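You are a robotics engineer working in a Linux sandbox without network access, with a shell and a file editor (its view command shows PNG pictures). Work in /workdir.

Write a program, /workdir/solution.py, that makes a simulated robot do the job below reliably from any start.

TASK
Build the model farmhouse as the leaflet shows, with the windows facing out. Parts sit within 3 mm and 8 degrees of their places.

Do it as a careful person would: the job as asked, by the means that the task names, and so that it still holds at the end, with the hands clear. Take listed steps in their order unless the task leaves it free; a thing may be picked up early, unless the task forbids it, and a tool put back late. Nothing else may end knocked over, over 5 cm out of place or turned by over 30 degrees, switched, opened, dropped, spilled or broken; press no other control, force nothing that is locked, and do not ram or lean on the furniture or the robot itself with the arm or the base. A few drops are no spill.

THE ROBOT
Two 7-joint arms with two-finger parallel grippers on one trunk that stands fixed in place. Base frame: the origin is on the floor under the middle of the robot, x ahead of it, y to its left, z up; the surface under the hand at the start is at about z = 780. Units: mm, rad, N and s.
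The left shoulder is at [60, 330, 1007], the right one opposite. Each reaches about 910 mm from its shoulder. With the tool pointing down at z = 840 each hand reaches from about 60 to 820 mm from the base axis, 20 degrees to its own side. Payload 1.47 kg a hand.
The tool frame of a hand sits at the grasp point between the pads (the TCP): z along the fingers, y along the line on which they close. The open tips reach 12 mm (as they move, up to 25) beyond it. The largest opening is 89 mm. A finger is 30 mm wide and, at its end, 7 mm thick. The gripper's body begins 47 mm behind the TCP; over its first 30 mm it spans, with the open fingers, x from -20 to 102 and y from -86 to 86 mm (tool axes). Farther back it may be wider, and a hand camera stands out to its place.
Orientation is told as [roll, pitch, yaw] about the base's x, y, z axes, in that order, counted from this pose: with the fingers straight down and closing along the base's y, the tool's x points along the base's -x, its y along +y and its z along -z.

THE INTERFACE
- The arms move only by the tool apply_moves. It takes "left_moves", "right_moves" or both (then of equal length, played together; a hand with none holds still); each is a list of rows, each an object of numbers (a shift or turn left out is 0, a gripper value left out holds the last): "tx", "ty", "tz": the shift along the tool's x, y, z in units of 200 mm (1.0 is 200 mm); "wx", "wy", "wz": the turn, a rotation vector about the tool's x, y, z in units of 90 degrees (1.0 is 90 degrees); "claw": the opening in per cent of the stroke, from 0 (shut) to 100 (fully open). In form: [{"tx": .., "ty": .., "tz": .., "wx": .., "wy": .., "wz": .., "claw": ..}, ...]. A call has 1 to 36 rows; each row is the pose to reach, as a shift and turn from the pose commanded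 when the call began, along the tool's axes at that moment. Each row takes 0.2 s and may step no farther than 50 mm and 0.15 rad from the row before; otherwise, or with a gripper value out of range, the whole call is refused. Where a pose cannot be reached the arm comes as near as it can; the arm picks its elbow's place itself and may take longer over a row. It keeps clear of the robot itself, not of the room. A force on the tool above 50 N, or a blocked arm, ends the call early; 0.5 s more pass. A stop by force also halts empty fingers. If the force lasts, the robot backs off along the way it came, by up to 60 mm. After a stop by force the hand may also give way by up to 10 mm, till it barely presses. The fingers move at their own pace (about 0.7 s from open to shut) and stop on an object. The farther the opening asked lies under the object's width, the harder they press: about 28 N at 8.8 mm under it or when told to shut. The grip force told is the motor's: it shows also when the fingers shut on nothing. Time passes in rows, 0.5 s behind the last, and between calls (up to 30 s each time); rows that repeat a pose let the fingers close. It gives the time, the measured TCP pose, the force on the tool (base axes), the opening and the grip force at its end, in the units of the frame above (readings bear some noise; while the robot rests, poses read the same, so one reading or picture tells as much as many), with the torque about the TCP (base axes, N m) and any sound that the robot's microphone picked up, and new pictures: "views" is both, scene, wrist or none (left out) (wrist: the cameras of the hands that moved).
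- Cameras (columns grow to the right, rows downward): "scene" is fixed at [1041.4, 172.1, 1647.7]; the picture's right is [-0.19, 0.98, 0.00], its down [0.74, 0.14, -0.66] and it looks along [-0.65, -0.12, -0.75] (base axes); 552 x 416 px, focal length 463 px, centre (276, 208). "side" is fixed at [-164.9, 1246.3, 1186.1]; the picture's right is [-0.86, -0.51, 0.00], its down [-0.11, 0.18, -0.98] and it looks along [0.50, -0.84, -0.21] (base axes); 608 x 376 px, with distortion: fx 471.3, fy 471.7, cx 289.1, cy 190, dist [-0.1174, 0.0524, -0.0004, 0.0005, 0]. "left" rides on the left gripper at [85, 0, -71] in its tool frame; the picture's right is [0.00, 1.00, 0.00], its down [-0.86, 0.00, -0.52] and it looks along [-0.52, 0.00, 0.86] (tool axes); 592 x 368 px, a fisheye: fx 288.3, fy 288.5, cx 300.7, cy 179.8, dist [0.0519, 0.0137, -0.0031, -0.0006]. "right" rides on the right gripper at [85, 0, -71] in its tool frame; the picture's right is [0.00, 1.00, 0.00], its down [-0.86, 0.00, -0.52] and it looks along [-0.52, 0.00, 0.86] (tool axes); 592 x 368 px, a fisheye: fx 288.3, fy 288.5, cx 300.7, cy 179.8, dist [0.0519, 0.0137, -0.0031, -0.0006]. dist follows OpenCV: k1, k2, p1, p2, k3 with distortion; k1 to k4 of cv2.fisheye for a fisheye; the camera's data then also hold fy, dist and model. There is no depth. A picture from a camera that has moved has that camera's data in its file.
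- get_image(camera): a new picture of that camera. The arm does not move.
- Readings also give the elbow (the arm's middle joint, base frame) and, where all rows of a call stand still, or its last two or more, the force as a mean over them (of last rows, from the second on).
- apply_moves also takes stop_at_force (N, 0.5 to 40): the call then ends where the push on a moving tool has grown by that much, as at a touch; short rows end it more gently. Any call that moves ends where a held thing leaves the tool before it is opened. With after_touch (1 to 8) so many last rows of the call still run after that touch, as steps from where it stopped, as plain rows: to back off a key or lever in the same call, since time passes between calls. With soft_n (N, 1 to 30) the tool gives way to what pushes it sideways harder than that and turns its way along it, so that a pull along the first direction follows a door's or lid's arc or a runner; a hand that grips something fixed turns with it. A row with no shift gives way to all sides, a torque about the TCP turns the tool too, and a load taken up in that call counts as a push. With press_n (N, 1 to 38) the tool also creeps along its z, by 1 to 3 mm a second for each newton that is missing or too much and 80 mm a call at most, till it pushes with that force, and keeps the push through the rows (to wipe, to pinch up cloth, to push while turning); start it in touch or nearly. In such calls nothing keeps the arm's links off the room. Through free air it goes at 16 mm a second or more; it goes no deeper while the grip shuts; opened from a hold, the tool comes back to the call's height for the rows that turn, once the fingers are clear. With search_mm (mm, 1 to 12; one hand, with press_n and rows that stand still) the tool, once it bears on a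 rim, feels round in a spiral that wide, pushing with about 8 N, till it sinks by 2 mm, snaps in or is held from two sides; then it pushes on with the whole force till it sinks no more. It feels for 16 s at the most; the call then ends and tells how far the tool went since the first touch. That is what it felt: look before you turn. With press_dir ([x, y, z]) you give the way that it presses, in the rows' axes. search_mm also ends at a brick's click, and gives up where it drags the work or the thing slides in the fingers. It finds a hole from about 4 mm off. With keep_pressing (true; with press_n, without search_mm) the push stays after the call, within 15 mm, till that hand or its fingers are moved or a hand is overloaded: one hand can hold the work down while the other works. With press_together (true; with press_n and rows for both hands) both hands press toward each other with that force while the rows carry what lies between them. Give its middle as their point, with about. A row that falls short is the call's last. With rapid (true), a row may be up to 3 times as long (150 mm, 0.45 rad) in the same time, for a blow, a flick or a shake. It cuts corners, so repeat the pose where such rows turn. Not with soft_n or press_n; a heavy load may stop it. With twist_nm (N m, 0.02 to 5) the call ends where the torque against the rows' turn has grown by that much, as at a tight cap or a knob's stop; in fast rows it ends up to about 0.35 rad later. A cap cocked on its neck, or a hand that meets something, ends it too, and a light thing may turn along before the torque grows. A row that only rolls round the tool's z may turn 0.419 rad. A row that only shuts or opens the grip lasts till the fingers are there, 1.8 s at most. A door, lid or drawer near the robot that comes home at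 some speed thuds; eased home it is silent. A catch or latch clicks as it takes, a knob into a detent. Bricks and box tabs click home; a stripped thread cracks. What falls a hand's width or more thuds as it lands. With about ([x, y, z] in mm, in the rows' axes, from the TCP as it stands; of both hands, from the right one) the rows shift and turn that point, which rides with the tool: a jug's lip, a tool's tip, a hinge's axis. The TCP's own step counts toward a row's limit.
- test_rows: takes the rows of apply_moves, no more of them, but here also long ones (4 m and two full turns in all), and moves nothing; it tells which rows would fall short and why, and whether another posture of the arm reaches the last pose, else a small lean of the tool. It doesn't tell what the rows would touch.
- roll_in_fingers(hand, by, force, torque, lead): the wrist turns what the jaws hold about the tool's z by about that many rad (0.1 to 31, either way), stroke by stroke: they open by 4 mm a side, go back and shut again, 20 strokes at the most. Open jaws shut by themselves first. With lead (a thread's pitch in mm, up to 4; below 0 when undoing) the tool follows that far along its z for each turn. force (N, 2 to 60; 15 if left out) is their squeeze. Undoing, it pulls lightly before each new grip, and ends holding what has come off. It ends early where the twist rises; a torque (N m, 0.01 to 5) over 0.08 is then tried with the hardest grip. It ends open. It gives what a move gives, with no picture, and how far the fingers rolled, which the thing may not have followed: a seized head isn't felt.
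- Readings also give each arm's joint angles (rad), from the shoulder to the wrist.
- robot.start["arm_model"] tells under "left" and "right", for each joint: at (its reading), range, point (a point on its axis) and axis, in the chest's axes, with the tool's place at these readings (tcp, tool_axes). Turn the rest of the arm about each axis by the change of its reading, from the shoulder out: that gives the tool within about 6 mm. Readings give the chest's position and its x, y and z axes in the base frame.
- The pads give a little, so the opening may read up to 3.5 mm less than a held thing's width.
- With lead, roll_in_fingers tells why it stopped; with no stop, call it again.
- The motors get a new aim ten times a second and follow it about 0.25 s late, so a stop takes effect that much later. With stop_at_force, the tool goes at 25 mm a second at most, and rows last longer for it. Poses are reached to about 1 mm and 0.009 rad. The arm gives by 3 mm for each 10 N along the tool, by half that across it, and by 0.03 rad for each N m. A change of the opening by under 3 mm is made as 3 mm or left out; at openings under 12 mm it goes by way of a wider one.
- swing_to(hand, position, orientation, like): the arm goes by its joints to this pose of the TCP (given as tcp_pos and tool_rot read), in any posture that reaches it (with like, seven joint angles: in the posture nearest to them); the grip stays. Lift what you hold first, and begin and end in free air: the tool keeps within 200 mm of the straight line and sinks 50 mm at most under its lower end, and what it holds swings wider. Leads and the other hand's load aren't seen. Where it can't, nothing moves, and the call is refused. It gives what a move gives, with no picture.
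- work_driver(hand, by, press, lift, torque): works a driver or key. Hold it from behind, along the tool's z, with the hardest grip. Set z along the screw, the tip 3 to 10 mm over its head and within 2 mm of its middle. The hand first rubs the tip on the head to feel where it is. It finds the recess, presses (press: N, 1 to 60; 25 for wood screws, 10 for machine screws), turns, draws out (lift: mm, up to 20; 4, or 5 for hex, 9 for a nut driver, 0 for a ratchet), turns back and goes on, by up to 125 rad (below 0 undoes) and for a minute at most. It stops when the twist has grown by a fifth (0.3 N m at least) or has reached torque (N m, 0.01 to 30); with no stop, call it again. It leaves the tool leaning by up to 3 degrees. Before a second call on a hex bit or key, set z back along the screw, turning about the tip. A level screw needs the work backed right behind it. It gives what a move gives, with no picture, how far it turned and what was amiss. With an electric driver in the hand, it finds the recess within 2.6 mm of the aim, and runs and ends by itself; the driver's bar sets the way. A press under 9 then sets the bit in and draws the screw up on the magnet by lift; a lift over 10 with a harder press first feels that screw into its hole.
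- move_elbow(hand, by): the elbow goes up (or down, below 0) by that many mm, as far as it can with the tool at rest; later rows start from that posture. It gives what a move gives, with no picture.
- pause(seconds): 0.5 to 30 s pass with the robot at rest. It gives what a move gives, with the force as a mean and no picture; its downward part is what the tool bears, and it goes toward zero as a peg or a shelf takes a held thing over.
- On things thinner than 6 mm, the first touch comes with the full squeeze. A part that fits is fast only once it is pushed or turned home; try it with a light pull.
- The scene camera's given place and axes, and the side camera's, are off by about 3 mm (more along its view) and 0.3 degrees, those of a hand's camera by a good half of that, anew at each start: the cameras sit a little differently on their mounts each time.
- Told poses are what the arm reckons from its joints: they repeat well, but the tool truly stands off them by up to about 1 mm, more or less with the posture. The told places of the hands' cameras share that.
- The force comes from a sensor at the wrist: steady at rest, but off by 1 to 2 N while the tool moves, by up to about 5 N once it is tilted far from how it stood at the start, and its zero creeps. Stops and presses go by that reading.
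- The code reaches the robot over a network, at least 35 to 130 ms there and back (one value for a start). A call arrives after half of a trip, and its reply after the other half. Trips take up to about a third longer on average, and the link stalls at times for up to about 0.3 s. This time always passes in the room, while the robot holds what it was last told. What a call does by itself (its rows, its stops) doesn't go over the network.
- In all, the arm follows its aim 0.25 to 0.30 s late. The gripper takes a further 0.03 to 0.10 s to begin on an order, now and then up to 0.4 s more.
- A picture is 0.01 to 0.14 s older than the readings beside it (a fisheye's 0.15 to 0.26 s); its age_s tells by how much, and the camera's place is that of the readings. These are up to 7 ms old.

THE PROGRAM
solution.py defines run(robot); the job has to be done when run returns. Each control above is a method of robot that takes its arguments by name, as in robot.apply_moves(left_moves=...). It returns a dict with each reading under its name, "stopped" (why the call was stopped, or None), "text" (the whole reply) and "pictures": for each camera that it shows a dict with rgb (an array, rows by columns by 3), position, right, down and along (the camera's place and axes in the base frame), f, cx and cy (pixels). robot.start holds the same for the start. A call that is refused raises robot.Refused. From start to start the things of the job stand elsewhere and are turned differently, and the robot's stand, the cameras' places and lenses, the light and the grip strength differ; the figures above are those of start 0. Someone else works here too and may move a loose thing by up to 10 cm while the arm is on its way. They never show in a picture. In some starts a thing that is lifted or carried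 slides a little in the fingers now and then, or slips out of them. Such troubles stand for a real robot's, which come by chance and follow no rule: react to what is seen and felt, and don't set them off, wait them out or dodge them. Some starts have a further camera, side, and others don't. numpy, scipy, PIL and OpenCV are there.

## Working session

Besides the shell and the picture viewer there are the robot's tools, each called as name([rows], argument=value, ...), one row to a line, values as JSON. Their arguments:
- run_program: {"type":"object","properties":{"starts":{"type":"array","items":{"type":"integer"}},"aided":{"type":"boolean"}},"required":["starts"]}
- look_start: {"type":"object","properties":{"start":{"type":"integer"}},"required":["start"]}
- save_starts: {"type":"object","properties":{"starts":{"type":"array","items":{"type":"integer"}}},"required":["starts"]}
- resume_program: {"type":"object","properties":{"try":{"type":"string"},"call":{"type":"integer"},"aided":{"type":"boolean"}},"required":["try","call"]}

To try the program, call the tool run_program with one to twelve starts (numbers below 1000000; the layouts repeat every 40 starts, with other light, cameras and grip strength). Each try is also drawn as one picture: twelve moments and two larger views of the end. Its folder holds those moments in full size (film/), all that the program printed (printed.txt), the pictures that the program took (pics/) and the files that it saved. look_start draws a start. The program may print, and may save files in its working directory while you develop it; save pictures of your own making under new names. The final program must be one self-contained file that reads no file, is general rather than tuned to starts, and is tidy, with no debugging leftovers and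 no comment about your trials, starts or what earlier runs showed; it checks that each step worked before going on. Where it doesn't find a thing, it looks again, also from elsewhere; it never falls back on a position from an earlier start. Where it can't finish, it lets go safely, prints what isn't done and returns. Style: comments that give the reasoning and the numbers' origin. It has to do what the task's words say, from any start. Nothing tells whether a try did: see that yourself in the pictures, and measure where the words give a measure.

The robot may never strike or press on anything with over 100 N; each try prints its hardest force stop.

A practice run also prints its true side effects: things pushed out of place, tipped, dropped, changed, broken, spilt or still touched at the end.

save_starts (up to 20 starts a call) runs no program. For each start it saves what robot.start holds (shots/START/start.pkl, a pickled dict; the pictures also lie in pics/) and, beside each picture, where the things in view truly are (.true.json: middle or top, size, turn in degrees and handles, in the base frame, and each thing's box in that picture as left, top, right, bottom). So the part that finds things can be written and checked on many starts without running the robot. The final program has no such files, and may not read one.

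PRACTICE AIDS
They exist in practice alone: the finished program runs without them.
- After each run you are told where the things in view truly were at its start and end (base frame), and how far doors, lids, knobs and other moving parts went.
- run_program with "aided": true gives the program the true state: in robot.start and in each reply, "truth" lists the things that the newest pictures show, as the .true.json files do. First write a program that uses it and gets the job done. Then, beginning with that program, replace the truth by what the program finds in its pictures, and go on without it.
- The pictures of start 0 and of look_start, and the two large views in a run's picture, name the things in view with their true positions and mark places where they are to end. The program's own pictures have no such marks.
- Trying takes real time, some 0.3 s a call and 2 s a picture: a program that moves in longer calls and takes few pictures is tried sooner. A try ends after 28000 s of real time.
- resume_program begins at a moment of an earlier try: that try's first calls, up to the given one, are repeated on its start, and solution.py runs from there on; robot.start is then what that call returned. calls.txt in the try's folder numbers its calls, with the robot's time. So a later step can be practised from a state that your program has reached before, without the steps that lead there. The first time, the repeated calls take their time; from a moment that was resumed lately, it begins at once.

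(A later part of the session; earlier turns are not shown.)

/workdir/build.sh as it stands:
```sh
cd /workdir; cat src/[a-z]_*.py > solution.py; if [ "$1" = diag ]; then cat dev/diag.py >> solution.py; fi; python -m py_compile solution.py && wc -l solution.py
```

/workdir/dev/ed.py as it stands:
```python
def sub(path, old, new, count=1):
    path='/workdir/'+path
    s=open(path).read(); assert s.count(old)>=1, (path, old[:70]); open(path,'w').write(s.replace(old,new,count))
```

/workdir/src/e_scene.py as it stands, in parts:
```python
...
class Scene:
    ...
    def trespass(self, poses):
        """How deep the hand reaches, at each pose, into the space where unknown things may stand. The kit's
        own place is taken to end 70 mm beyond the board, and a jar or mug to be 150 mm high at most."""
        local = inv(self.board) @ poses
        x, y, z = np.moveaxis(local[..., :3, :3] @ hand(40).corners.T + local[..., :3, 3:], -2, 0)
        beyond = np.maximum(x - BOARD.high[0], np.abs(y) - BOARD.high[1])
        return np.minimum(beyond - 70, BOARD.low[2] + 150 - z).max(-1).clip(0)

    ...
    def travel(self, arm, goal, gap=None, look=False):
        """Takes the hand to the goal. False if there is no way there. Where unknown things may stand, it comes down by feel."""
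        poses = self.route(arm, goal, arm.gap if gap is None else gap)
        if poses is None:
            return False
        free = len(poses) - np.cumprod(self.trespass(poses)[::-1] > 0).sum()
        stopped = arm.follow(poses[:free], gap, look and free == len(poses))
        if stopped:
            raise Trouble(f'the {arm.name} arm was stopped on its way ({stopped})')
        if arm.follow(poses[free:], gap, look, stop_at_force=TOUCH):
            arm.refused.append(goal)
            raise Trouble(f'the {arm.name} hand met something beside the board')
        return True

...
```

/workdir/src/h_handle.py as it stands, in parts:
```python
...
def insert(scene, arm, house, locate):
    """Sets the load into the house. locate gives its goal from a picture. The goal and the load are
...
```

```bash
cd /workdir && cat src/i_job.py
```

```text
# ----------------------------------------------------------------------------------------------
# The job.
# ----------------------------------------------------------------------------------------------
class Builder:
    def __init__(self, robot):
        self.arms = [Arm(robot, name) for name in ('left', 'right')]
        self.arms[0].other, self.arms[1].other = self.arms[::-1]
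        self.scene = None
        # What is built so far counts as one part with the base. Of the parts that locate others, the places are kept.
        self.house, self.places = Part(BASE, None), {BASE: UPRIGHT}
        self.wanted = [kind for kind, _, _ in STEPS]

    # Looking ------------------------------------------------------------------------------------
    def begin(self):
        """Finds the board, from the start poses or else from others as high up, and then the parts."""
        for x, yaw in ((None, 0), (350, 90), (450, 180)):
            for arm in self.arms if x else ():
                arm.follow(line(arm.pose, shift(x, 300 * arm.side, 1150) @ turn(Z, yaw * arm.side) @ DOWN), look=True)
            board = find_board([arm.view for arm in self.arms])
            if board is not None:
                self.scene = Scene(board)
                for arm in self.arms:
                    arm.cast = mat_tone(arm.view, board)
                return
        raise Trouble('the board with the kit is not to be seen')

    def view_from(self, eye, targets):
        """A picture by the nearer hand if it can, higher up if something is in the way; as a list of one or none."""
        for arm in sorted(self.arms, key=lambda arm: -arm.side * eye[1]):
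            self.scene.make_ready(arm)
            for higher in (0, 60, 120):
                view = self.scene.look(arm, eye + higher * Z, targets)
                if view:
                    return [view]
        return []

    def missing(self):
        """The kinds that are still needed and not in the scene, largest first. Windows are told apart later."""
        lacking = (collections.Counter(map(plain, [self.house.kind, *self.wanted]))
                   - collections.Counter(plain(part.kind) for part in self.scene.parts))
        return sorted(lacking.elements(), key=lambda kind: -kind.shape.radius)

    def find(self, views, low, high, fallen=False):
        """Looks in the pictures for all that is missing between two corners."""
        scene, layers = self.scene, Layers(views, low, high)
        for on_rim, kind in itertools.product((False, True), dict.fromkeys(self.missing())):
            lost, count = [part for part in scene.lost if plain(part.kind) is kind], self.missing().count(kind)
            for T in detect(scene, layers, kind, count, [part.pose for part in lost], fallen and bool(lost), on_rim) if count else ():
                part = next((part for part in lost if max(kind.misfit(T, part.pose)) < 4), None)
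                if part:
                    part.pose, part.trusted = kind.twin_near(T, part.pose), True
                    scene.regain(part)
                else:
                    scene.parts.append(Part(kind, T))
        self.house = next((part for part in scene.parts if part.kind is self.house.kind), self.house)
        scene.lost = [part for part in scene.lost if plain(part.kind) in self.missing()]
        for part in scene.parts:
            self.read_sides(part, views)

    def survey(self, zigzag):
        """Looks over the whole board and the table round it, in a zigzag 235 mm up."""
        scene, board = self.scene, self.scene.board
        field = apply(board, grid(np.linspace(-140, 190, 8), np.linspace(-540, 540, 25), 0).reshape(-1, 3))
        eyes = [apply(board, [(-80, 90)[(k + zigzag) % 2], y, 235]) for k, y in enumerate(np.linspace(-490, 490, 12))]
        views = [view for eye in sorted(eyes, key=lambda eye: (eye[1] > 0, abs(eye[1])))
                 for view in self.view_from(eye, field[np.linalg.norm(field - eye, axis=1) < 340])]
        # Whatever the pictures no longer show in its place has been moved.
        for part in list(scene.parts):
            if refine(part.kind, part.pose, views, scene.solids(part))[0] < SEEN:
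                scene.lose(part)
        self.find(views, board[:3, 3] - [170, 580, 0], board[:3, 3] + [250, 580, 0])

    def search(self):
        """Looks for what is missing: first round where things were lost, then everywhere."""
        for part in list(self.scene.lost):
            if part in self.scene.lost:
                centre = np.array([*part.middle[:2], MAT_Z])
                targets = centre + grid(*[np.linspace(-110, 110, 7)] * 2, 0).reshape(-1, 3)
                ways = sorted(([-95, 0, 215], [-30, 95, 215], [-30, -95, 215], [75, 60, 215], [75, -60, 215]), key=lambda way: way[1])
                # Over the house the camera has to stand higher, to see what may lie on it.
                beside_house = np.linalg.norm((self.house.middle - centre)[:2]) < 200 and part is not self.house
                eye = centre + beside_house * max(self.house.kind.shape.high[2] - 70, 0) * Z
                views = [view for way in ways for view in self.view_from(eye + way, targets)]
                self.find(views, centre - 150, centre + 150, fallen=part is not self.house)
        for zigzag in (0, 1):
            if self.missing():
                self.survey(zigzag)
        # The others are low, or these pictures would have shown them.
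        self.scene.lost = [part for part in self.scene.lost if part is self.house]

    def read_sides(self, part, views):
        """Notes which sides of a long beam the pictures show plain, or that it is a window beam."""
        found = [has_windows(part.pose @ side, views, near(part.middle, self.scene.solids(part))) for side in part.unseen]
        if any(found):
            part.kind, part.pose, part.unseen = WINDOW, part.pose @ part.unseen[found.index(True)], []
        else:
            part.unseen = [side for side, windows in zip(part.unseen, found) if windows is None]

    def candidates(self, kind):
        """The loose parts that are surely of this kind; if need be, after a look at more sides of the long beams."""
        def sure():
            windows_known = sum(part.kind is WINDOW for part in self.scene.parts) >= self.wanted.count(WINDOW)
            return [part for part in self.scene.parts if part.kind is kind and (windows_known or not part.unseen)]

        for part in [part for part in self.scene.parts if part.unseen and plain(kind) is LONG]:
            for side, (out, up) in itertools.product(part.unseen, ((110, 170), (75, 150))):
                normal = -(part.pose @ side)[:3, 1]
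                if not sure() and any(side is other for other in part.unseen) and normal[2] > -0.3:
                    self.read_sides(part, self.view_from(part.middle + out * normal * [1, 1, 0] + up * Z, part.middle[None]))
        return sure()

    def track(self, parent, view):
        """Brings the house up to date with a picture, and gives the pose of the part in it that locates the next."""
        loose = self.scene.solids(self.house)
        score, T = refine(self.house.kind, self.house.pose, [view], loose, STANDING)
        if score > SEEN / 2:
            self.house.pose = T
        T = self.house.pose @ self.places[parent]
        if parent is not BASE:
            # That part has 1 mm of play itself, and may have been nudged.
            T = fit([(parent.shape, UPRIGHT)], T, [view], near(T[:3, 3], loose), np.array([1, 1, 0.2, 0.3, 0.3, 0.6]), (3, 2, 2))
        return T

    # Planning -----------------------------------------------------------------------------------
    def goals(self, kind, parent, place):
        return self.house.pose @ self.places[parent] @ place @ kind.twins

    def best_plan(self, parts, goals, bound=np.inf, askew=(0,)):
        best = None
        for part, arm, angle in itertools.product(parts, self.arms, askew):
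            # Changing hands takes a few seconds.
            change = 0.5 * (arm.pose[2, 3] > arm.other.pose[2, 3])
            plan = plan_carry(self.scene, arm, part, goals, bound - change, angle)
            if plan:
                best, bound = plan._replace(cost=plan.cost + change), plan.cost + change
        return best

    def spots(self, part, rest, count):
        """Free places on the mat, between the house and where both arms reach well."""
        places = free_spots(self.scene, part, rest, (self.house.middle + [400, 0, 0]) / 2)
        return [T for poses in itertools.islice(places, count) for T in poses]

    def spot_poses(self, part, rest, count):
        return np.reshape([T for spot in self.spots(part, rest, count) for T in landings(part, spot)], (-1, 4, 4))

    def plan_stage(self, part, goals, bound, askew=(0,), rest=UPRIGHT):
        """A plan that lays the part on the mat, from where it goes to the goals for less than bound."""
        best, start = None, part.pose
        for spot in self.spots(part, rest, 12):
            part.pose = spot
            onward = self.best_plan([part], goals, bound)
            part.pose = start
            plan = onward and self.best_plan([part], landings(part, spot), 3 * (bound - onward.cost), askew)
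            if plan:
                best, bound = plan, onward.cost + plan.cost / 3
                if bound < 2:
                    break
        return best

    # Carrying -----------------------------------------------------------------------------------
    def take(self, plan):
        self.scene.make_ready(plan.arm)
        grasp(self.scene, plan)
        move(plan.arm, stand_off(plan.arm, plan.arm.pose))

    def shift_part(self, plan):
        """Carries out a plan that ends on the mat, if there is one."""
        if plan:
            self.take(plan)
            set_down(self.scene, plan.arm, plan.goal)
        return bool(plan)

    def hand_over(self, part):
        """Stands the part upright on the mat by passing it from hand to hand. False if that cannot be done."""
        scene, goals, plan = self.scene, self.spot_poses(part, UPRIGHT, 4), None
        for arm in self.arms:
            plan = plan_offer(scene, arm, arm.other, part, goals, plan.cost if plan else 40) or plan
        if not plan:
            return False
        giver, taker = plan.arm, plan.arm.other
        self.take(plan)
        go(scene, giver, plan.goal @ plan.tool)
        see_load(giver)
        with offered(scene, part, giver.pose, giver.grip, giver.gap):
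            onward = plan_carry(scene, taker, part, goals)
            if not onward:
                raise Trouble(f'the {taker.name} hand cannot take the {part.kind.name} as it is held out')
            grasp(scene, onward, IN_AIR)
        release(giver, giver.width + 8)
        scene.park(giver)
        set_down(scene, taker, onward.goal)
        return True

    def put_down(self, arm):
        """Lays the load on the mat any way that its grip allows, upright if it can, and gives the part."""
        part = arm.load
        self.scene.make_ready(arm)
        for rest in (*part.kind.rests, DOWN @ arm.grip):
            goals = self.spot_poses(part, rest, 12)
            costs = awkwardness(self.scene, arm, goals @ inv(arm.grip), np.full(len(goals), arm.width)) + np.linspace(0, 2, len(goals))
            for goal in goals[np.argsort(costs)[:np.isfinite(costs).sum()]]:
                if release_gap(self.scene, arm, goal):
                    set_down(self.scene, arm, goal)
                    return part
        raise Trouble(f'there is no place to lay the {part.kind.name} down')

    def ease(self, part, goals):
        """Does one thing that helps with a part that cannot be carried to the goals as it lies. False if nothing does."""
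        upright, askew = part.kind.is_upright(part.pose), (0, -10, 10)
        if self.shift_part(self.plan_stage(part, goals, 30)) or not upright and self.hand_over(part):
            return True
        if self.shift_part(self.plan_stage(part, goals, 30, askew[1:])):
            return True
        # A part that lies on its head, points the wrong way or is hard to reach is first laid on its side:
        # so that one hand can stand it up from there or, failing that, just nearer.
        sides = [rest for rest in part.kind.rests[1:] if rest[2, 2] > -0.5 and not upright]
        if any(self.shift_part(self.plan_stage(part, self.spot_poses(part, UPRIGHT, 6), 30, askew, rest)) for rest in sides):
            return True
        for poses in (self.spot_poses(part, rest, 4) for rest in sides):
            changed = [apart(T, part.pose)[0] > 120 or not part.kind.same_way_up(T, part.pose) for T in poses]
            if self.shift_part(self.best_plan([part], poses[changed], askew=askew)):
                return True
        plan = plan_drag(self.scene, self.arms, part)
        if plan:
            self.scene.make_ready(plan[0])
            drag(self.scene, part, *plan)
            return True
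        own = surface(part.kind.shape, part.pose)
        gaps = {other: clearances(other.kind.shape, other.pose, own, 45).min() for other in self.scene.parts
                if other not in (part, self.house)}
        return any(self.shift_part(self.best_plan([other], self.spot_poses(other, rest, 4), askew=askew))
                   for other in sorted(gaps, key=gaps.get) if gaps[other] < 45 for rest in other.kind.rests)

    def side_views(self, arm, part):
        """Pictures across the part's length and from about 45 degrees, where an end that stands too high shows."""
        size = part.kind.shape.high - part.kind.shape.low
        across = part.pose[:3, np.argmin(size[:2])] if size[:2].max() > 40 else unit(arm.pose[:3, 0] * [1, 1, 0])
        ways = sorted((across, -across), key=lambda way: way @ (self.house.middle - part.middle + 150 * X))
        for (out, up), way in itertools.product(((125, 125), (95, 150), (60, 190)), ways):
            view = self.scene.look(arm, part.middle + out * way + up * Z, surface(part.kind.shape, part.pose)[::20])
            if view:
                yield view

    def fit_in(self, plan, parent, place):
        """Carries the load to the house, sets it in, and checks that it sits there."""
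        arm, part = plan.arm, plan.part
        as_held = place @ part.kind.twins[np.argmin([apart(plan.goal, T)[1] for T in self.goals(part.kind, parent, place)])]
        confirm(self.scene, self.house, go(self.scene, arm, stand_off(arm, plan.goal @ inv(arm.grip))), STANDING)
        insert(self.scene, arm, self.house, lambda view: self.track(parent, view) @ as_held)
        # The touch has told that it is seated, so one poor picture does not count against it.
        for view in itertools.islice(self.side_views(arm, part), 3):
            located = self.track(parent, view)
            if is_seated(self.scene, part, located @ as_held, view):
                break
        else:
            self.scene.lose(part)
            raise Trouble(f'the {part.kind.name} does not sit in its place')
        self.places[part.kind] = inv(self.house.pose) @ located @ place
        pieces = self.house.kind.shape.pieces + posed(self.places[part.kind], part.kind.shape.pieces)
        self.house.kind = Kind('house', pieces, spins(1), spacing=3.0, sought=BASE.shape)
        self.scene.parts.remove(part)
        self.wanted.remove(part.kind)
        self.scene.tried.clear()

    def advance(self, kind, parent, place):
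        """One move toward having a part of this kind in this place. True when it is there."""
        for arm in self.arms:
            if arm.load:
                # It has given trouble, perhaps because it is not the way up that it was thought to be.
                self.scene.lose(self.put_down(arm))
        if self.scene.lost or all(plain(part.kind) is not plain(kind) for part in self.scene.parts) or self.house.pose is None:
            self.search()
        if self.house not in self.scene.parts:
            raise Trouble('the house is not to be seen')
        parts, goals = self.candidates(kind), self.goals(kind, parent, place)
        direct = self.best_plan(parts, goals)
        # A grasp that costs over 4 is a poor one to fit a part with, so rather take it anew from a better place.
        if direct and (direct.cost < 4 or not any(self.shift_part(self.plan_stage(part, goals, direct.cost - 1)) for part in parts)):
            self.take(direct)
            self.fit_in(direct, parent, place)
            return True
        # A long beam that lies on its side may be lying on windows.
        doubtful = [part for part in self.scene.parts if part.unseen and plain(kind) is LONG and part not in parts]
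        if not direct and not any(self.ease(part, goals) for part in parts + doubtful):
            # What was taken for the part may be something else, so look again.
            for part in parts + doubtful:
                self.scene.lose(part)
            raise Trouble(f'no way was found to bring a {kind.name} to its place')
        return False

    def back_off(self):
        """After trouble: notes what has left the fingers, and lifts the hands clear."""
        for arm in self.arms:
            if arm.load and arm.holds():
                self.scene.regain(arm.load)
            elif arm.load:
                self.scene.lose(arm.load)
                arm.load = None
                arm.set_gap(arm.width + 8)
        for arm, _ in itertools.product(self.arms, range(4)):
            if self.scene.room(arm, arm.pose, arm.gap, self.scene.obstacles(arm.load)) < 20:
                arm.follow(line(arm.pose, stand_off(arm, arm.pose), 8))

    def build(self):
        self.begin()
        for kind, parent, place in STEPS:
            for _ in range(12):
                try:
                    if self.advance(kind, parent, place):
                        break
                except Trouble as trouble:
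                    print(trouble)
                    self.back_off()
            else:
                raise Trouble(f'the {kind.name} could not be set in')

    def finish(self):
        """Leaves both hands empty and clear of everything."""
        for arm in self.arms if self.scene else ():
            try:
                if arm.load:
                    self.put_down(arm)
                self.scene.park(arm)
            except Trouble as trouble:
                print(trouble)
                self.back_off()


def plain(kind):
    return LONG if kind is WINDOW else kind


def run(robot):
    cv2.setNumThreads(1)
    builder = Builder(robot)
    try:
        builder.build()
    except Trouble as trouble:
        print(f'Not done: {trouble}. Still to be set in: {", ".join(kind.name for kind in builder.wanted)}.')
    builder.finish()
```

```bash
cd /workdir && python - <<'E'
import sys; sys.path.insert(0,'dev')
from ed import sub
sub('src/e_scene.py', "free = len(poses) - np.cumprod(self.trespass(poses)[::-1] > 0).sum()", "free = len(poses) - int(np.cumprod(self.trespass(poses)[::-1] > 0).sum())")
E
bash build.sh diag; cat src/a_geometry.py | head -60; ls; ls runs 2>/dev/null | tail -5
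```

```text
2102 solution.py
import collections
import contextlib
import functools
import itertools

import cv2
import numpy as np
from scipy import ndimage
from scipy.spatial import ConvexHull
from scipy.spatial.transform import Rotation

# ----------------------------------------------------------------------------------------------
# Geometry. A pose is a 4 x 4 matrix; lengths are mm, angles are degrees unless said otherwise.
# ----------------------------------------------------------------------------------------------
X, Y, Z = np.eye(3)


def turn(axis, degrees):
    T = np.eye(4)
    T[:3, :3] = cv2.Rodrigues(np.radians(degrees) * np.asarray(axis, float))[0]
    return T


def shift(x=0.0, y=0.0, z=0.0):
    T = np.eye(4)
    T[:3, 3] = x, y, z
    return T


def inv(T):
    out = np.eye(4)
    out[:3, :3] = T[:3, :3].T
    out[:3, 3] = -T[:3, 3] @ T[:3, :3]
    return out


def apply(T, points):
    return np.asarray(points) @ T[:3, :3].T + T[:3, 3]


def unit(v):
    v = np.asarray(v, float)
    return v / np.maximum(np.linalg.norm(v, axis=-1, keepdims=True), 1e-9)


def dot(a, b):
    return np.einsum('...i,...i->...', a, b)


def angle_of(cosine):
    return np.degrees(np.arccos(np.clip(cosine, -1, 1)))


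def rotvec(R):
    return Rotation.from_matrix(R[:3, :3]).as_rotvec()


def nudge(T, step):
    """T shifted by step[:3] and turned about its own origin by step[3:] (rad), in outer axes."""
    out = T.copy()
__pycache__
build.sh
dev
lst.py
mont.py
pics
runs
shots
solution.py
src
start0
stats.py
025_start22
025_start23
025_start25
025_start26
025_start27
```

run_program(starts=[11,10])

```text
start 11: the program ran to its end; ended at 1011 s after 499 calls; force stops 0; side effects: none; picture: runs/026_start11/film.png
truly, at the start (base frame, mm): farmhouse base middle [401.0, -50.0, 817.0], turned -90.0 degrees; model balcony middle [278.0, -109.0, 800.0], turned 72.0 degrees; model water trough middle [332.0, -214.0, 798.0], turned -126.0 degrees; long beam middle [312.0, 385.0, 798.0], turned 0.0 degrees; long beam middle [312.0, 344.0, 798.0], turned 0.0 degrees; short beam middle [312.0, 221.0, 798.0], turned 0.0 degrees; short beam middle [241.0, 17.0, 798.0], turned 96.0 degrees; window beam middle [485.0, 351.0, 798.0], turned 6.0 degrees; window beam middle [421.0, 170.0, 798.0], turned -90.0 degrees; short beam middle [312.0, 139.0, 798.0], turned 0.0 degrees; short beam middle [312.0, 98.0, 798.0], turned 0.0 degrees; long beam middle [312.0, 303.0, 798.0], turned 0.0 degrees; long beam middle [312.0, 262.0, 798.0], turned 0.0 degrees; short beam middle [493.0, 429.0, 787.0], turned -169.0 degrees; short beam middle [470.0, 143.0, 798.0], turned 101.0 degrees; model gable middle [252.0, -342.0, 809.0], turned 93.0 degrees
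truly, at the end (base frame, mm): farmhouse base middle [401.0, -50.0, 817.0], turned -90.0 degrees; model balcony middle [357.0, -51.0, 848.0], turned -90.0 degrees; model water trough middle [363.0, -131.0, 805.0], turned -90.0 degrees; long beam middle [451.0, -49.0, 881.0], turned -90.0 degrees; long beam middle [379.0, -50.0, 881.0], turned -90.0 degrees; short beam middle [416.0, -3.0, 873.0], turned 0.0 degrees; short beam middle [416.0, -95.0, 890.0], turned 1.0 degrees; window beam middle [452.0, -49.0, 864.0], turned 90.0 degrees; window beam middle [379.0, -50.0, 864.0], turned -90.0 degrees; short beam middle [416.0, -4.0, 855.0], turned 0.0 degrees; short beam middle [416.0, -96.0, 855.0], turned 0.0 degrees; long beam middle [451.0, -50.0, 846.0], turned -90.0 degrees; long beam middle [379.0, -50.0, 846.0], turned 90.0 degrees; short beam middle [416.0, -3.0, 890.0], turned -180.0 degrees; short beam middle [415.0, -95.0, 873.0], turned 0.0 degrees; model gable middle [379.0, -49.0, 911.0], turned 90.0 degrees
[206] the short beam is no longer where it was

start 10: the program ran to its end; ended at 914 s after 463 calls; force stops 0; side effects: none; picture: runs/026_start10/film.png
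truly, at the start (base frame, mm): farmhouse base middle [401.0, 50.0, 817.0], turned -90.0 degrees; model balcony middle [253.0, -61.0, 800.0], turned 52.0 degrees; model water trough middle [244.0, -185.0, 798.0], turned 41.0 degrees; long beam middle [312.0, 485.0, 798.0], turned 0.0 degrees; long beam middle [312.0, 444.0, 798.0], turned 0.0 degrees; short beam middle [312.0, 321.0, 798.0], turned 0.0 degrees; short beam middle [312.0, 280.0, 798.0], turned 0.0 degrees; window beam middle [434.0, 512.0, 798.0], turned 94.0 degrees; window beam middle [499.0, 298.0, 798.0], turned -25.0 degrees; short beam middle [312.0, 239.0, 798.0], turned 0.0 degrees; short beam middle [312.0, 198.0, 798.0], turned 0.0 degrees; long beam middle [312.0, 403.0, 798.0], turned 0.0 degrees; long beam middle [312.0, 362.0, 798.0], turned 0.0 degrees; short beam middle [514.0, 483.0, 798.0], turned -6.0 degrees; short beam middle [228.0, 229.0, 789.0], turned -90.0 degrees; model gable middle [270.0, -399.0, 809.0], turned 79.0 degrees
truly, at the end (base frame, mm): farmhouse base middle [401.0, 50.0, 817.0], turned -90.0 degrees; model balcony middle [358.0, 50.0, 848.0], turned -90.0 degrees; model water trough middle [363.0, -31.0, 805.0], turned 90.0 degrees; long beam middle [380.0, 50.0, 881.0], turned -90.0 degrees; long beam middle [379.0, 51.0, 846.0], turned -90.0 degrees; short beam middle [416.0, 96.0, 873.0], turned 0.0 degrees; short beam middle [417.0, 4.0, 873.0], turned 0.0 degrees; window beam middle [453.0, 51.0, 864.0], turned 90.0 degrees; window beam middle [380.0, 50.0, 864.0], turned -90.0 degrees; short beam middle [416.0, 97.0, 855.0], turned 0.0 degrees; short beam middle [416.0, 5.0, 855.0], turned 0.0 degrees; long beam middle [452.0, 51.0, 846.0], turned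 -90.0 degrees; long beam middle [453.0, 51.0, 881.0], turned -90.0 degrees; short beam middle [416.0, 97.0, 890.0], turned 0.0 degrees; short beam middle [417.0, 4.0, 890.0], turned -180.0 degrees; model gable middle [453.0, 51.0, 911.0], turned 91.0 degrees
```

```bash
cd /workdir && python dev/summ.py 026 2>&1 | tail -40
```

```text
== 10: 20 placed: tr-0.3 ba0.1x2 lo0.1 lo0.3x3 sh0.7x2 sh0.1 wi1.0x11 wi0.2x2 sh0.2 sh0.5 lo0.6 lo0.3 sh-0.0 sh0.0 ga0.2 ga0.5 ro0.2 tu0.0 ch0.2 sp1.0
    [ 832|419]   load 0.21 0.3 0.0 -0.2 / 0.1 -0.1 -0.0 gap 19.6
    [ 914|463] END real 1178 cpu 52
== 11: 20 placed: tr-0.4x5 ba0.1 lo-0.1 lo0.2x3 sh0.4 sh0.1x2 wi0.2x3 wi0.4 sh1.0g2 sh0.1 lo0.3 lo2.2x2 sh0.6x2 sh0.3g3 ga0.6 ga0.2 ro-0.1 tu-1.2 ch-1.2x2 sp0.3
    [ 418|206] !! the short beam is no longer where it was
    [ 434|216] DETECT short beam cpu 9 0.65 at 463 199 798 up 0.00 0.00 1.00
    [ 666|328] EASE short beam 493 428 786 up 0.00 1.00 0.00
    [1011|499] END real 1291 cpu 66
```

View /workdir/runs/026_start11/film.png

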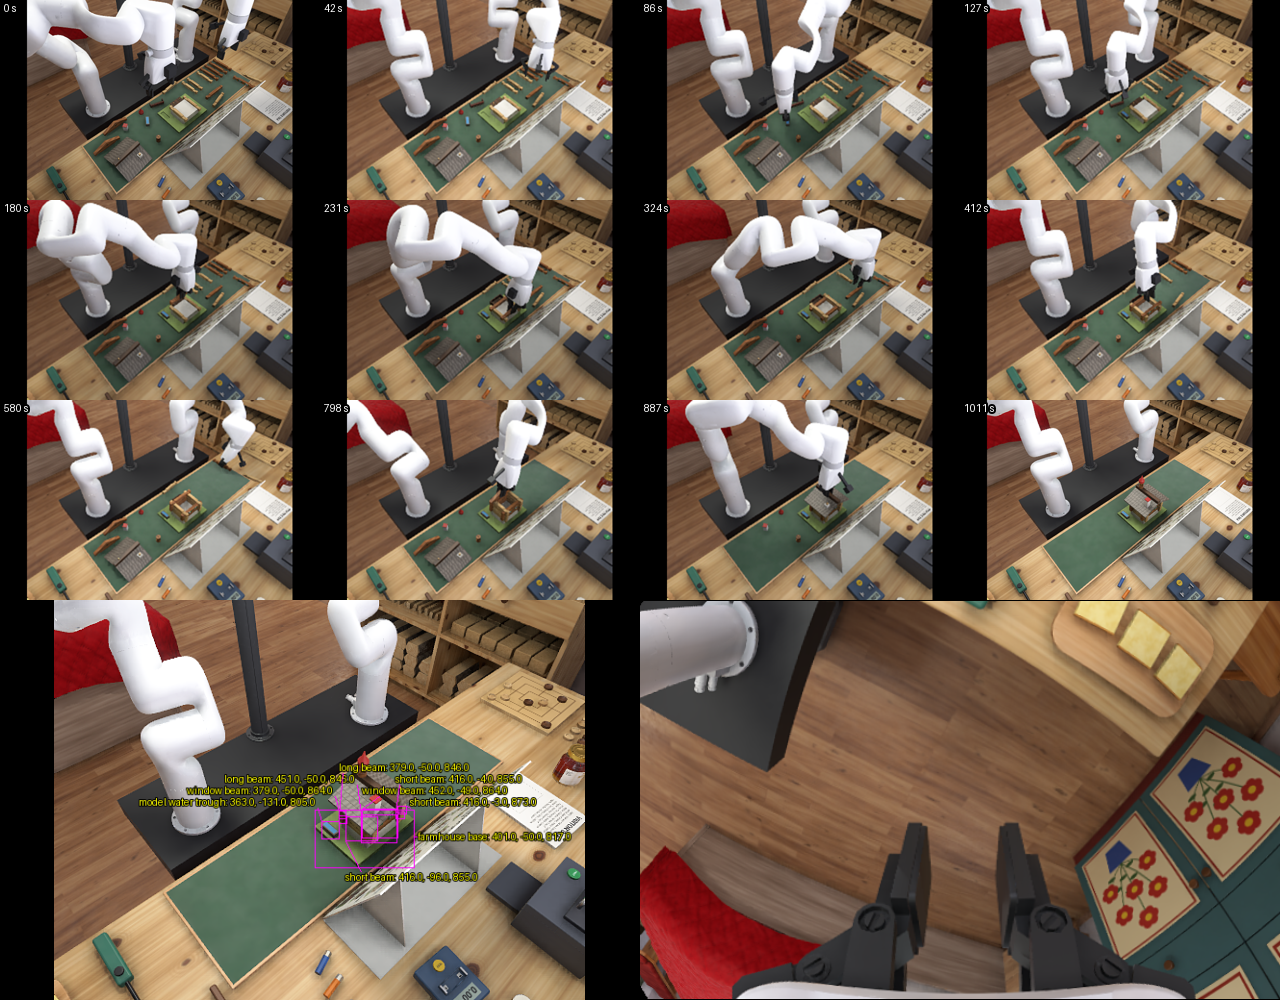

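```bash
cd /workdir; cat src/b_models.py
```

```text
# ----------------------------------------------------------------------------------------------
# The kit. Sizes were measured in close pictures. They are those of the edges as they show, which
# the bevels put up to 0.7 mm inside the true size.
# ----------------------------------------------------------------------------------------------
BOTH = (-1, 1)
TABLE_Z, MAT_Z = 780.0, 789.0
# A paint's tone on a level face, as logarithms against the mat's: brightness, red over green, green over blue.
PAINTS = {'pine': (0.47, 0.39, 0.15), 'larch': (0.02, 0.57, 0.2), 'dark': (-0.25, 0.42, 0.0), 'lawn': (0.12, 0.08, 0.29),
          'white': (0.72, 0.23, -0.1), 'stone': (0.1, 0.22, -0.1), 'slate': (0.1, 0.28, -0.1), 'water': (0.4, -0.18, -0.4),
          'red': (0.0, 1.1, -0.08)}
UPRIGHT, ON_SIDE, ON_END = np.eye(4), turn(X, 90), turn(Y, 90)


def beam(length, paint):
    """14 wide and 18 high, with a notch 16 wide in top and bottom, 10 from either end."""
    inner, outer, end = length / 2 - 26.1, length / 2 - 10.15, length / 2 - 0.5
    return [box(inner, 6.75, 8.3, paint),
            *(box((s * inner, s * outer), 6.75, 4.0, paint) for s in BOTH),
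            *(box((s * outer, s * end), 6.75, 8.3, paint) for s in BOTH)]


def spins(count):
    return [turn(Z, 360 * k / count) for k in range(count)]


def pinch(spin, width, across, heights):
    """A way to hold a part. In axes turned by spin the pads close along y, width apart, on the
    patch that spans the ranges across (x) and heights (z)."""
    x, z = (np.linspace(*r, 1 + int(r[1] - r[0])) for r in (across, heights))
    return spin, width, grid(x, 0, z).reshape(-1, 3)


class Kind:
    """twins are the turns that leave the part the same; rests are the ways it can lie. sought is
    the shape by which it is searched for, if that is not its own."""

    def __init__(self, name, pieces, twins, rests=(UPRIGHT,), pinches=(), spacing=2.0, sought=None):
        self.name, self.twins, self.rests, self.pinches = name, np.array(twins), rests, pinches
        self.shape = Shape(pieces, spacing)
        self.sought = sought or self.shape
        self.ups = np.concatenate([(rest @ self.twins)[:, 2, :3] for rest in rests])

    def rest_angle(self, T):
        """How far the part at T leans from the nearest way that it can lie."""
        return angle_of((self.ups @ T[2, :3]).max())

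    def same_way_up(self, T, other):
        return ((T @ self.twins)[:, 2, :3] @ other[2, :3]).max() > 0.7

    def is_upright(self, T):
        return self.same_way_up(T, UPRIGHT)

    def twin_near(self, T, other):
        """The same placing of the part as T, written so that it is turned least from other."""
        return max(T @ self.twins, key=lambda same: np.sum(same[:3, :3] * other[:3, :3]))

    def misfit(self, T, other):
        """How far apart two placings are: the mm between their middles, and the degrees."""
        middle = shift(*self.shape.middle)
        distance, angle = apart(self.twin_near(T, other) @ middle, other @ middle)
        is_round = len(self.twins) > 4
        return distance, angle_of(T[:3, 2] @ other[:3, 2]) if is_round else angle

    def levelled(self, T, pivot):
        """T turned about the pivot into the nearest way that the part can lie."""
        up = T[:3, :3] @ self.ups[(self.ups @ T[2, :3]).argmax()]
        return about(pivot, turn(unit(np.cross(up, Z)), self.rest_angle(T))) @ T

    def settled(self, T):
        """T made level, if it is within the pictures' error (2 mm) of a way that the part can lie."""
        level = self.levelled(T, apply(T, self.shape.middle))
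        return level if np.abs(apply(level, self.shape.corners) - apply(T, self.shape.corners)).max() < 2 else T


FLIPS = [UPRIGHT, turn(Y, 180), turn(Z, 180), turn(X, 180)]
SHORT = Kind('short beam', beam(108, 'pine'), FLIPS, [UPRIGHT, ON_SIDE],
             [pinch(UPRIGHT, 14, (-53.5, 53.5), (-8, 8)), pinch(ON_SIDE, 18, (-28, 28), (-6.5, 6.5))])
LONG = Kind('long beam', beam(128, 'larch'), FLIPS, [UPRIGHT, ON_SIDE],
            [pinch(UPRIGHT, 14, (-63.5, 63.5), (-8, 8)), pinch(ON_SIDE, 18, (-38, 38), (-6.5, 6.5))])
# The windows stand 1.3 mm proud, so a pad has to lie on one of them fully or the beam sits askew.
WINDOW = Kind('window beam', [*beam(128, 'larch'), *(box((s * 14.2, s * 24), (-7.3, -6.75), 6, 'window') for s in BOTH)],
              FLIPS[:2], [UPRIGHT, ON_SIDE, inv(ON_SIDE)],
              [*(pinch(shift(s * 19, -0.65), 15.3, (-5, 5), (-8, 8)) for s in BOTH), LONG.pinches[1]])
GABLE = Kind('gable', [prism([(-63.7, 4.7), (-63.7, 11.4), (0, 39.8), (63.7, 11.4), (63.7, 4.7)], 6.9, 'larch'),
                       box(37.9, 6.9, (0, 4.7), 'larch'), *(box((s * 53.9, s * 63.7), 6.9, (0, 4.7), 'larch') for s in BOTH)],
             spins(2), [UPRIGHT, ON_SIDE],
             [pinch(UPRIGHT, 14, (-62, 62), (1, 37)), pinch(shift(z=20) @ ON_SIDE, 40, (-1, 1), (-6.5, 6.5))])
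TROUGH = Kind('trough', [box(8.5, 22.3, (0, 17.7), 'stone'), box(5.9, 18.9, (17.7, 18), 'water')],
              spins(2), [UPRIGHT, ON_END, turn(X, 180)],
              [pinch(turn(Z, 90), 18, (-22, 22), (1, 17)), pinch(UPRIGHT, 46, (-8, 8), (1, 17))], 1.5)
# The rail is toward -y; the two holes go over the pins of the ledge.
BALCONY = Kind('balcony', [box(35.5, 10.7, (0, 3.7), 'dark'), box(35.5, (-10.7, -7.1), (3.7, 21.5), 'dark'),
                           *(box((s * 32, s * 35.5), (-7.1, 10.7), (3.7, 21.5), 'dark') for s in BOTH),
                           *(lathe([(3.2, 3.7), (3.2, 4)], 'hole', s * 20, 1, 12) for s in BOTH)],
               spins(1), [UPRIGHT, ON_SIDE, inv(ON_SIDE), turn(X, 180)], [pinch(turn(Z, 90), 72, (-10, 10), (1, 21))], 1.5)
CHIMNEY = Kind('chimney', [box(8.9, 8.9, (0, 29), 'white'), box(9.7, 9.7, (29, 32.4), 'red')],
               spins(4), [UPRIGHT, ON_SIDE, turn(X, 180)], [pinch(spin, 19.4, (-9, 9), (14, 32)) for spin in spins(4)[:2]], 1.5)
TURRET = Kind('turret', [lathe([(10, 0), (10, 11.5)], 'larch'), lathe([(9, 11.5), (9, 28.6)], 'larch'),
                         lathe([(10, 28.6), (10, 32.6)], 'larch'), lathe([(2.6, 32.6), (2.6, 41.3)], 'pine', sides=12)],
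              spins(12), [UPRIGHT, ON_SIDE], [pinch(spin, 20, (0, 0), (1, 32)) for spin in spins(12)[:6]], 1.5)
SPIRE = Kind('spire', [lathe([(12.4, 0), (12.4, 9.1), (5.1, 20.8)], 'red'), lathe([(5.1, 20.8), (1, 34.7)], 'red')],
             spins(12), [UPRIGHT, turn(X, 113)], [pinch(spin, 24.8, (0, 0), (1, 9)) for spin in spins(12)[:6]], 1.5)
# The ridge runs along y, with the turret's pin toward -y. The block below drops between the gables.
ROOF = Kind('roof', [*(prism([(0, 30.6), (0, 35.8), (s * 77.9, 1.7), (s * 75.5, -2.9)], 65.8, 'slate') for s in BOTH),
                     box(7.7, 65.6, (32, 47.2), 'dark'), lathe([(2.6, 47.2), (2.6, 57.2)], 'pine', 0, -40, 12),
                     prism([(29, 21), (47, 13), (47, 27.5), (29, 27.5)], (25, 43), 'white'),
                     box((34.2, 41.8), (30.2, 37.8), (27.5, 37.4), 'pine'), box(10, 28, (16, 27), 'pine')],
            spins(1), [UPRIGHT], [pinch(turn(Z, 90), 16, (-30, 30), (36, 47))], 3.0)
# The origin is at the foot of the walls' middle. The balcony's ledge is toward -y, the trough's pit toward +x.
BASE = Kind('base', [*(box(x, (-87.9, 59.5), (0, 11.5), 'lawn') for x in ((-97.7, 69.8), (90.2, 97.7))),
                     *(box((69.8, 90.2), y, (0, z), 'lawn') for y, z in (((-87.9, -76.2), 11.5), ((-76.2, -27.8), 7), ((-27.8, 59.5), 11.5))),
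                     box(52.6, 42.8, (11.5, 47.3), 'white'),
                     *(piece for s in BOTH for piece in posed(shift(s * 46, 0, 47.7) @ turn(Z, 90), beam(108, 'pine'))),
                     box(33.8, (-69.8, -42.8), (42.9, 47.5), 'dark'),
                     *(lathe([(2, 47.5), (2, 55.5)], 'pine', s * 20, -57, 12) for s in BOTH)], spins(1), spacing=3.0)
# Two parts have the same outline whichever way up they lie. What tells is where the flowers and the water
# are: these patches, each with the red over green (see PAINTS) of the part's body and its own.
MARKS = {BALCONY: (Shape([box(31, (-11.3, -11.29), (17.5, 20), 'red')], 1.0), 0.4, 0.75),
         TROUGH: (Shape([box(4, 17, (18.2, 18.21), 'water')], 1.0), 0.22, -0.18)}
LOGS, COURSE = (SHORT, LONG, WINDOW, GABLE), 9


def pair(kind, offset, z):
    """Two parts opposite each other, each with its -y side facing out."""
    return [(kind, BASE, turn(Z, yaw) @ shift(0, -offset, z)) for yaw in ((90, 270) if kind is SHORT else (0, 180))]


# The leaflet's steps in their order: each part, the part that locates it, and its place in that
# part's axes. Each course of beams is 9 mm higher than the last.
STEPS = [(TROUGH, BASE, shift(80, -52, 7)), (BALCONY, BASE, shift(0, -58, 47.8)),
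         *pair(LONG, 36, 56.8), *pair(SHORT, 46, 65.8), *pair(WINDOW, 36, 74.8), *pair(SHORT, 46, 83.8),
         *pair(LONG, 36, 92.8), *pair(SHORT, 46, 101.8), *pair(GABLE, 36, 102), (ROOF, BASE, shift(z=111.4)),
         (TURRET, ROOF, shift(0, -40, 47.4)), (CHIMNEY, ROOF, shift(38, 34, 27.7)), (SPIRE, TURRET, shift(z=32.8))]

# The board that the kit lies on (origin amid its top) and the leaflet's sheet (origin amid its foot).
BOARD = Shape([box(134.5, 459.5, (TABLE_Z - MAT_Z, 0), 'pine')], 8.0)
MAT = Shape([box(128.5, 453.5, (-0.3, 0), 'mat')], 8.0)
LEAFLET = Shape([box((0, 2), 214, (0, 299), 'white')], 8.0)
LEAFLET_PLACE = shift(154, -36, TABLE_Z + 2 - MAT_Z) @ turn(Y, 23)


# ----------------------------------------------------------------------------------------------
# The hand, in tool axes, measured in pictures that one hand took of the other.
# ----------------------------------------------------------------------------------------------
FULL_GAP = 88.7
CAMERA = shift(85, 0, -71) @ turn(Y, -31.15) @ turn(Z, 90)
DOWN = turn(Y, 180)


def tip_of(gap):
    """How far the tips reach beyond the TCP: the fingers swing on links of 55 mm."""
    return np.sqrt(55 ** 2 - (gap / 2 - 8.9) ** 2) - 30.04


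def fingers(gap):
    """Each has a pad, a plate behind it and a rib behind that, all with rounded corners."""
    tip, pieces = tip_of(gap), []
    for half, back, front, radius, layer in ((14.7, 39.3, 1.1, 2.8, (0.15, 1.7)), (16.2, 40.8, 0.15, 4, (1.7, 6.9)),
                                             (7.9, 45, 9.6, 3.2, (6.9, 14))):
        side = [(half, radius - back), (half - radius, -back), (half, -front - radius),
                (half - 0.29 * radius, -front - 0.29 * radius), (half - radius, -front)]
        outline = [(s * x, tip + z) for s in BOTH for x, z in side]
        pieces += [prism(outline, s * (gap / 2 + np.array(layer)), 'finger') for s in BOTH]
    return pieces


def linkage(gap):
    h, t = gap / 2, tip_of(gap)
    outline = [(h, t - 40), (h + 5, t - 34), (h + 17, t - 34), (h + 50, t - 66), (h + 44, t - 86), (12, -70), (12, -60)]
    return [(np.array([(x, s * y, z) for x in (-15, 15) for y, z in outline]), 'link') for s in BOTH]


BODY = [box((-24, 33), 53, (-100, -44), 'body'), box(38, 56, (-185, -100), 'body'), box((-58, -35), 25, (-120, -80), 'body'),
        prism([(38, -128), (38, -105), (76, -65), (100, -65), (110, -85), (100, -100)], 14, 'body'),
        lathe([(50, -300), (50, -185)], 'body', sides=10)]


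@functools.cache
def hand(gap):
    """The hand at a whole number of mm of opening."""
    return Solid(fingers(gap) + linkage(gap) + BODY)


@functools.cache
def hand_as_part(gap):
    """For the other hand to keep clear of; 3 mm wider, since either arm may truly stand 1 mm off."""
    return Kind('hand', [(corners + 3 * np.sign(corners) * X, paint) for corners, paint in hand(gap).pieces], spins(1), spacing=4.0)


@functools.cache
def hand_in_view(gap):
    """The part of it that its own camera sees."""
    return Solid(fingers(gap) + linkage(gap) + BODY[:1])
```

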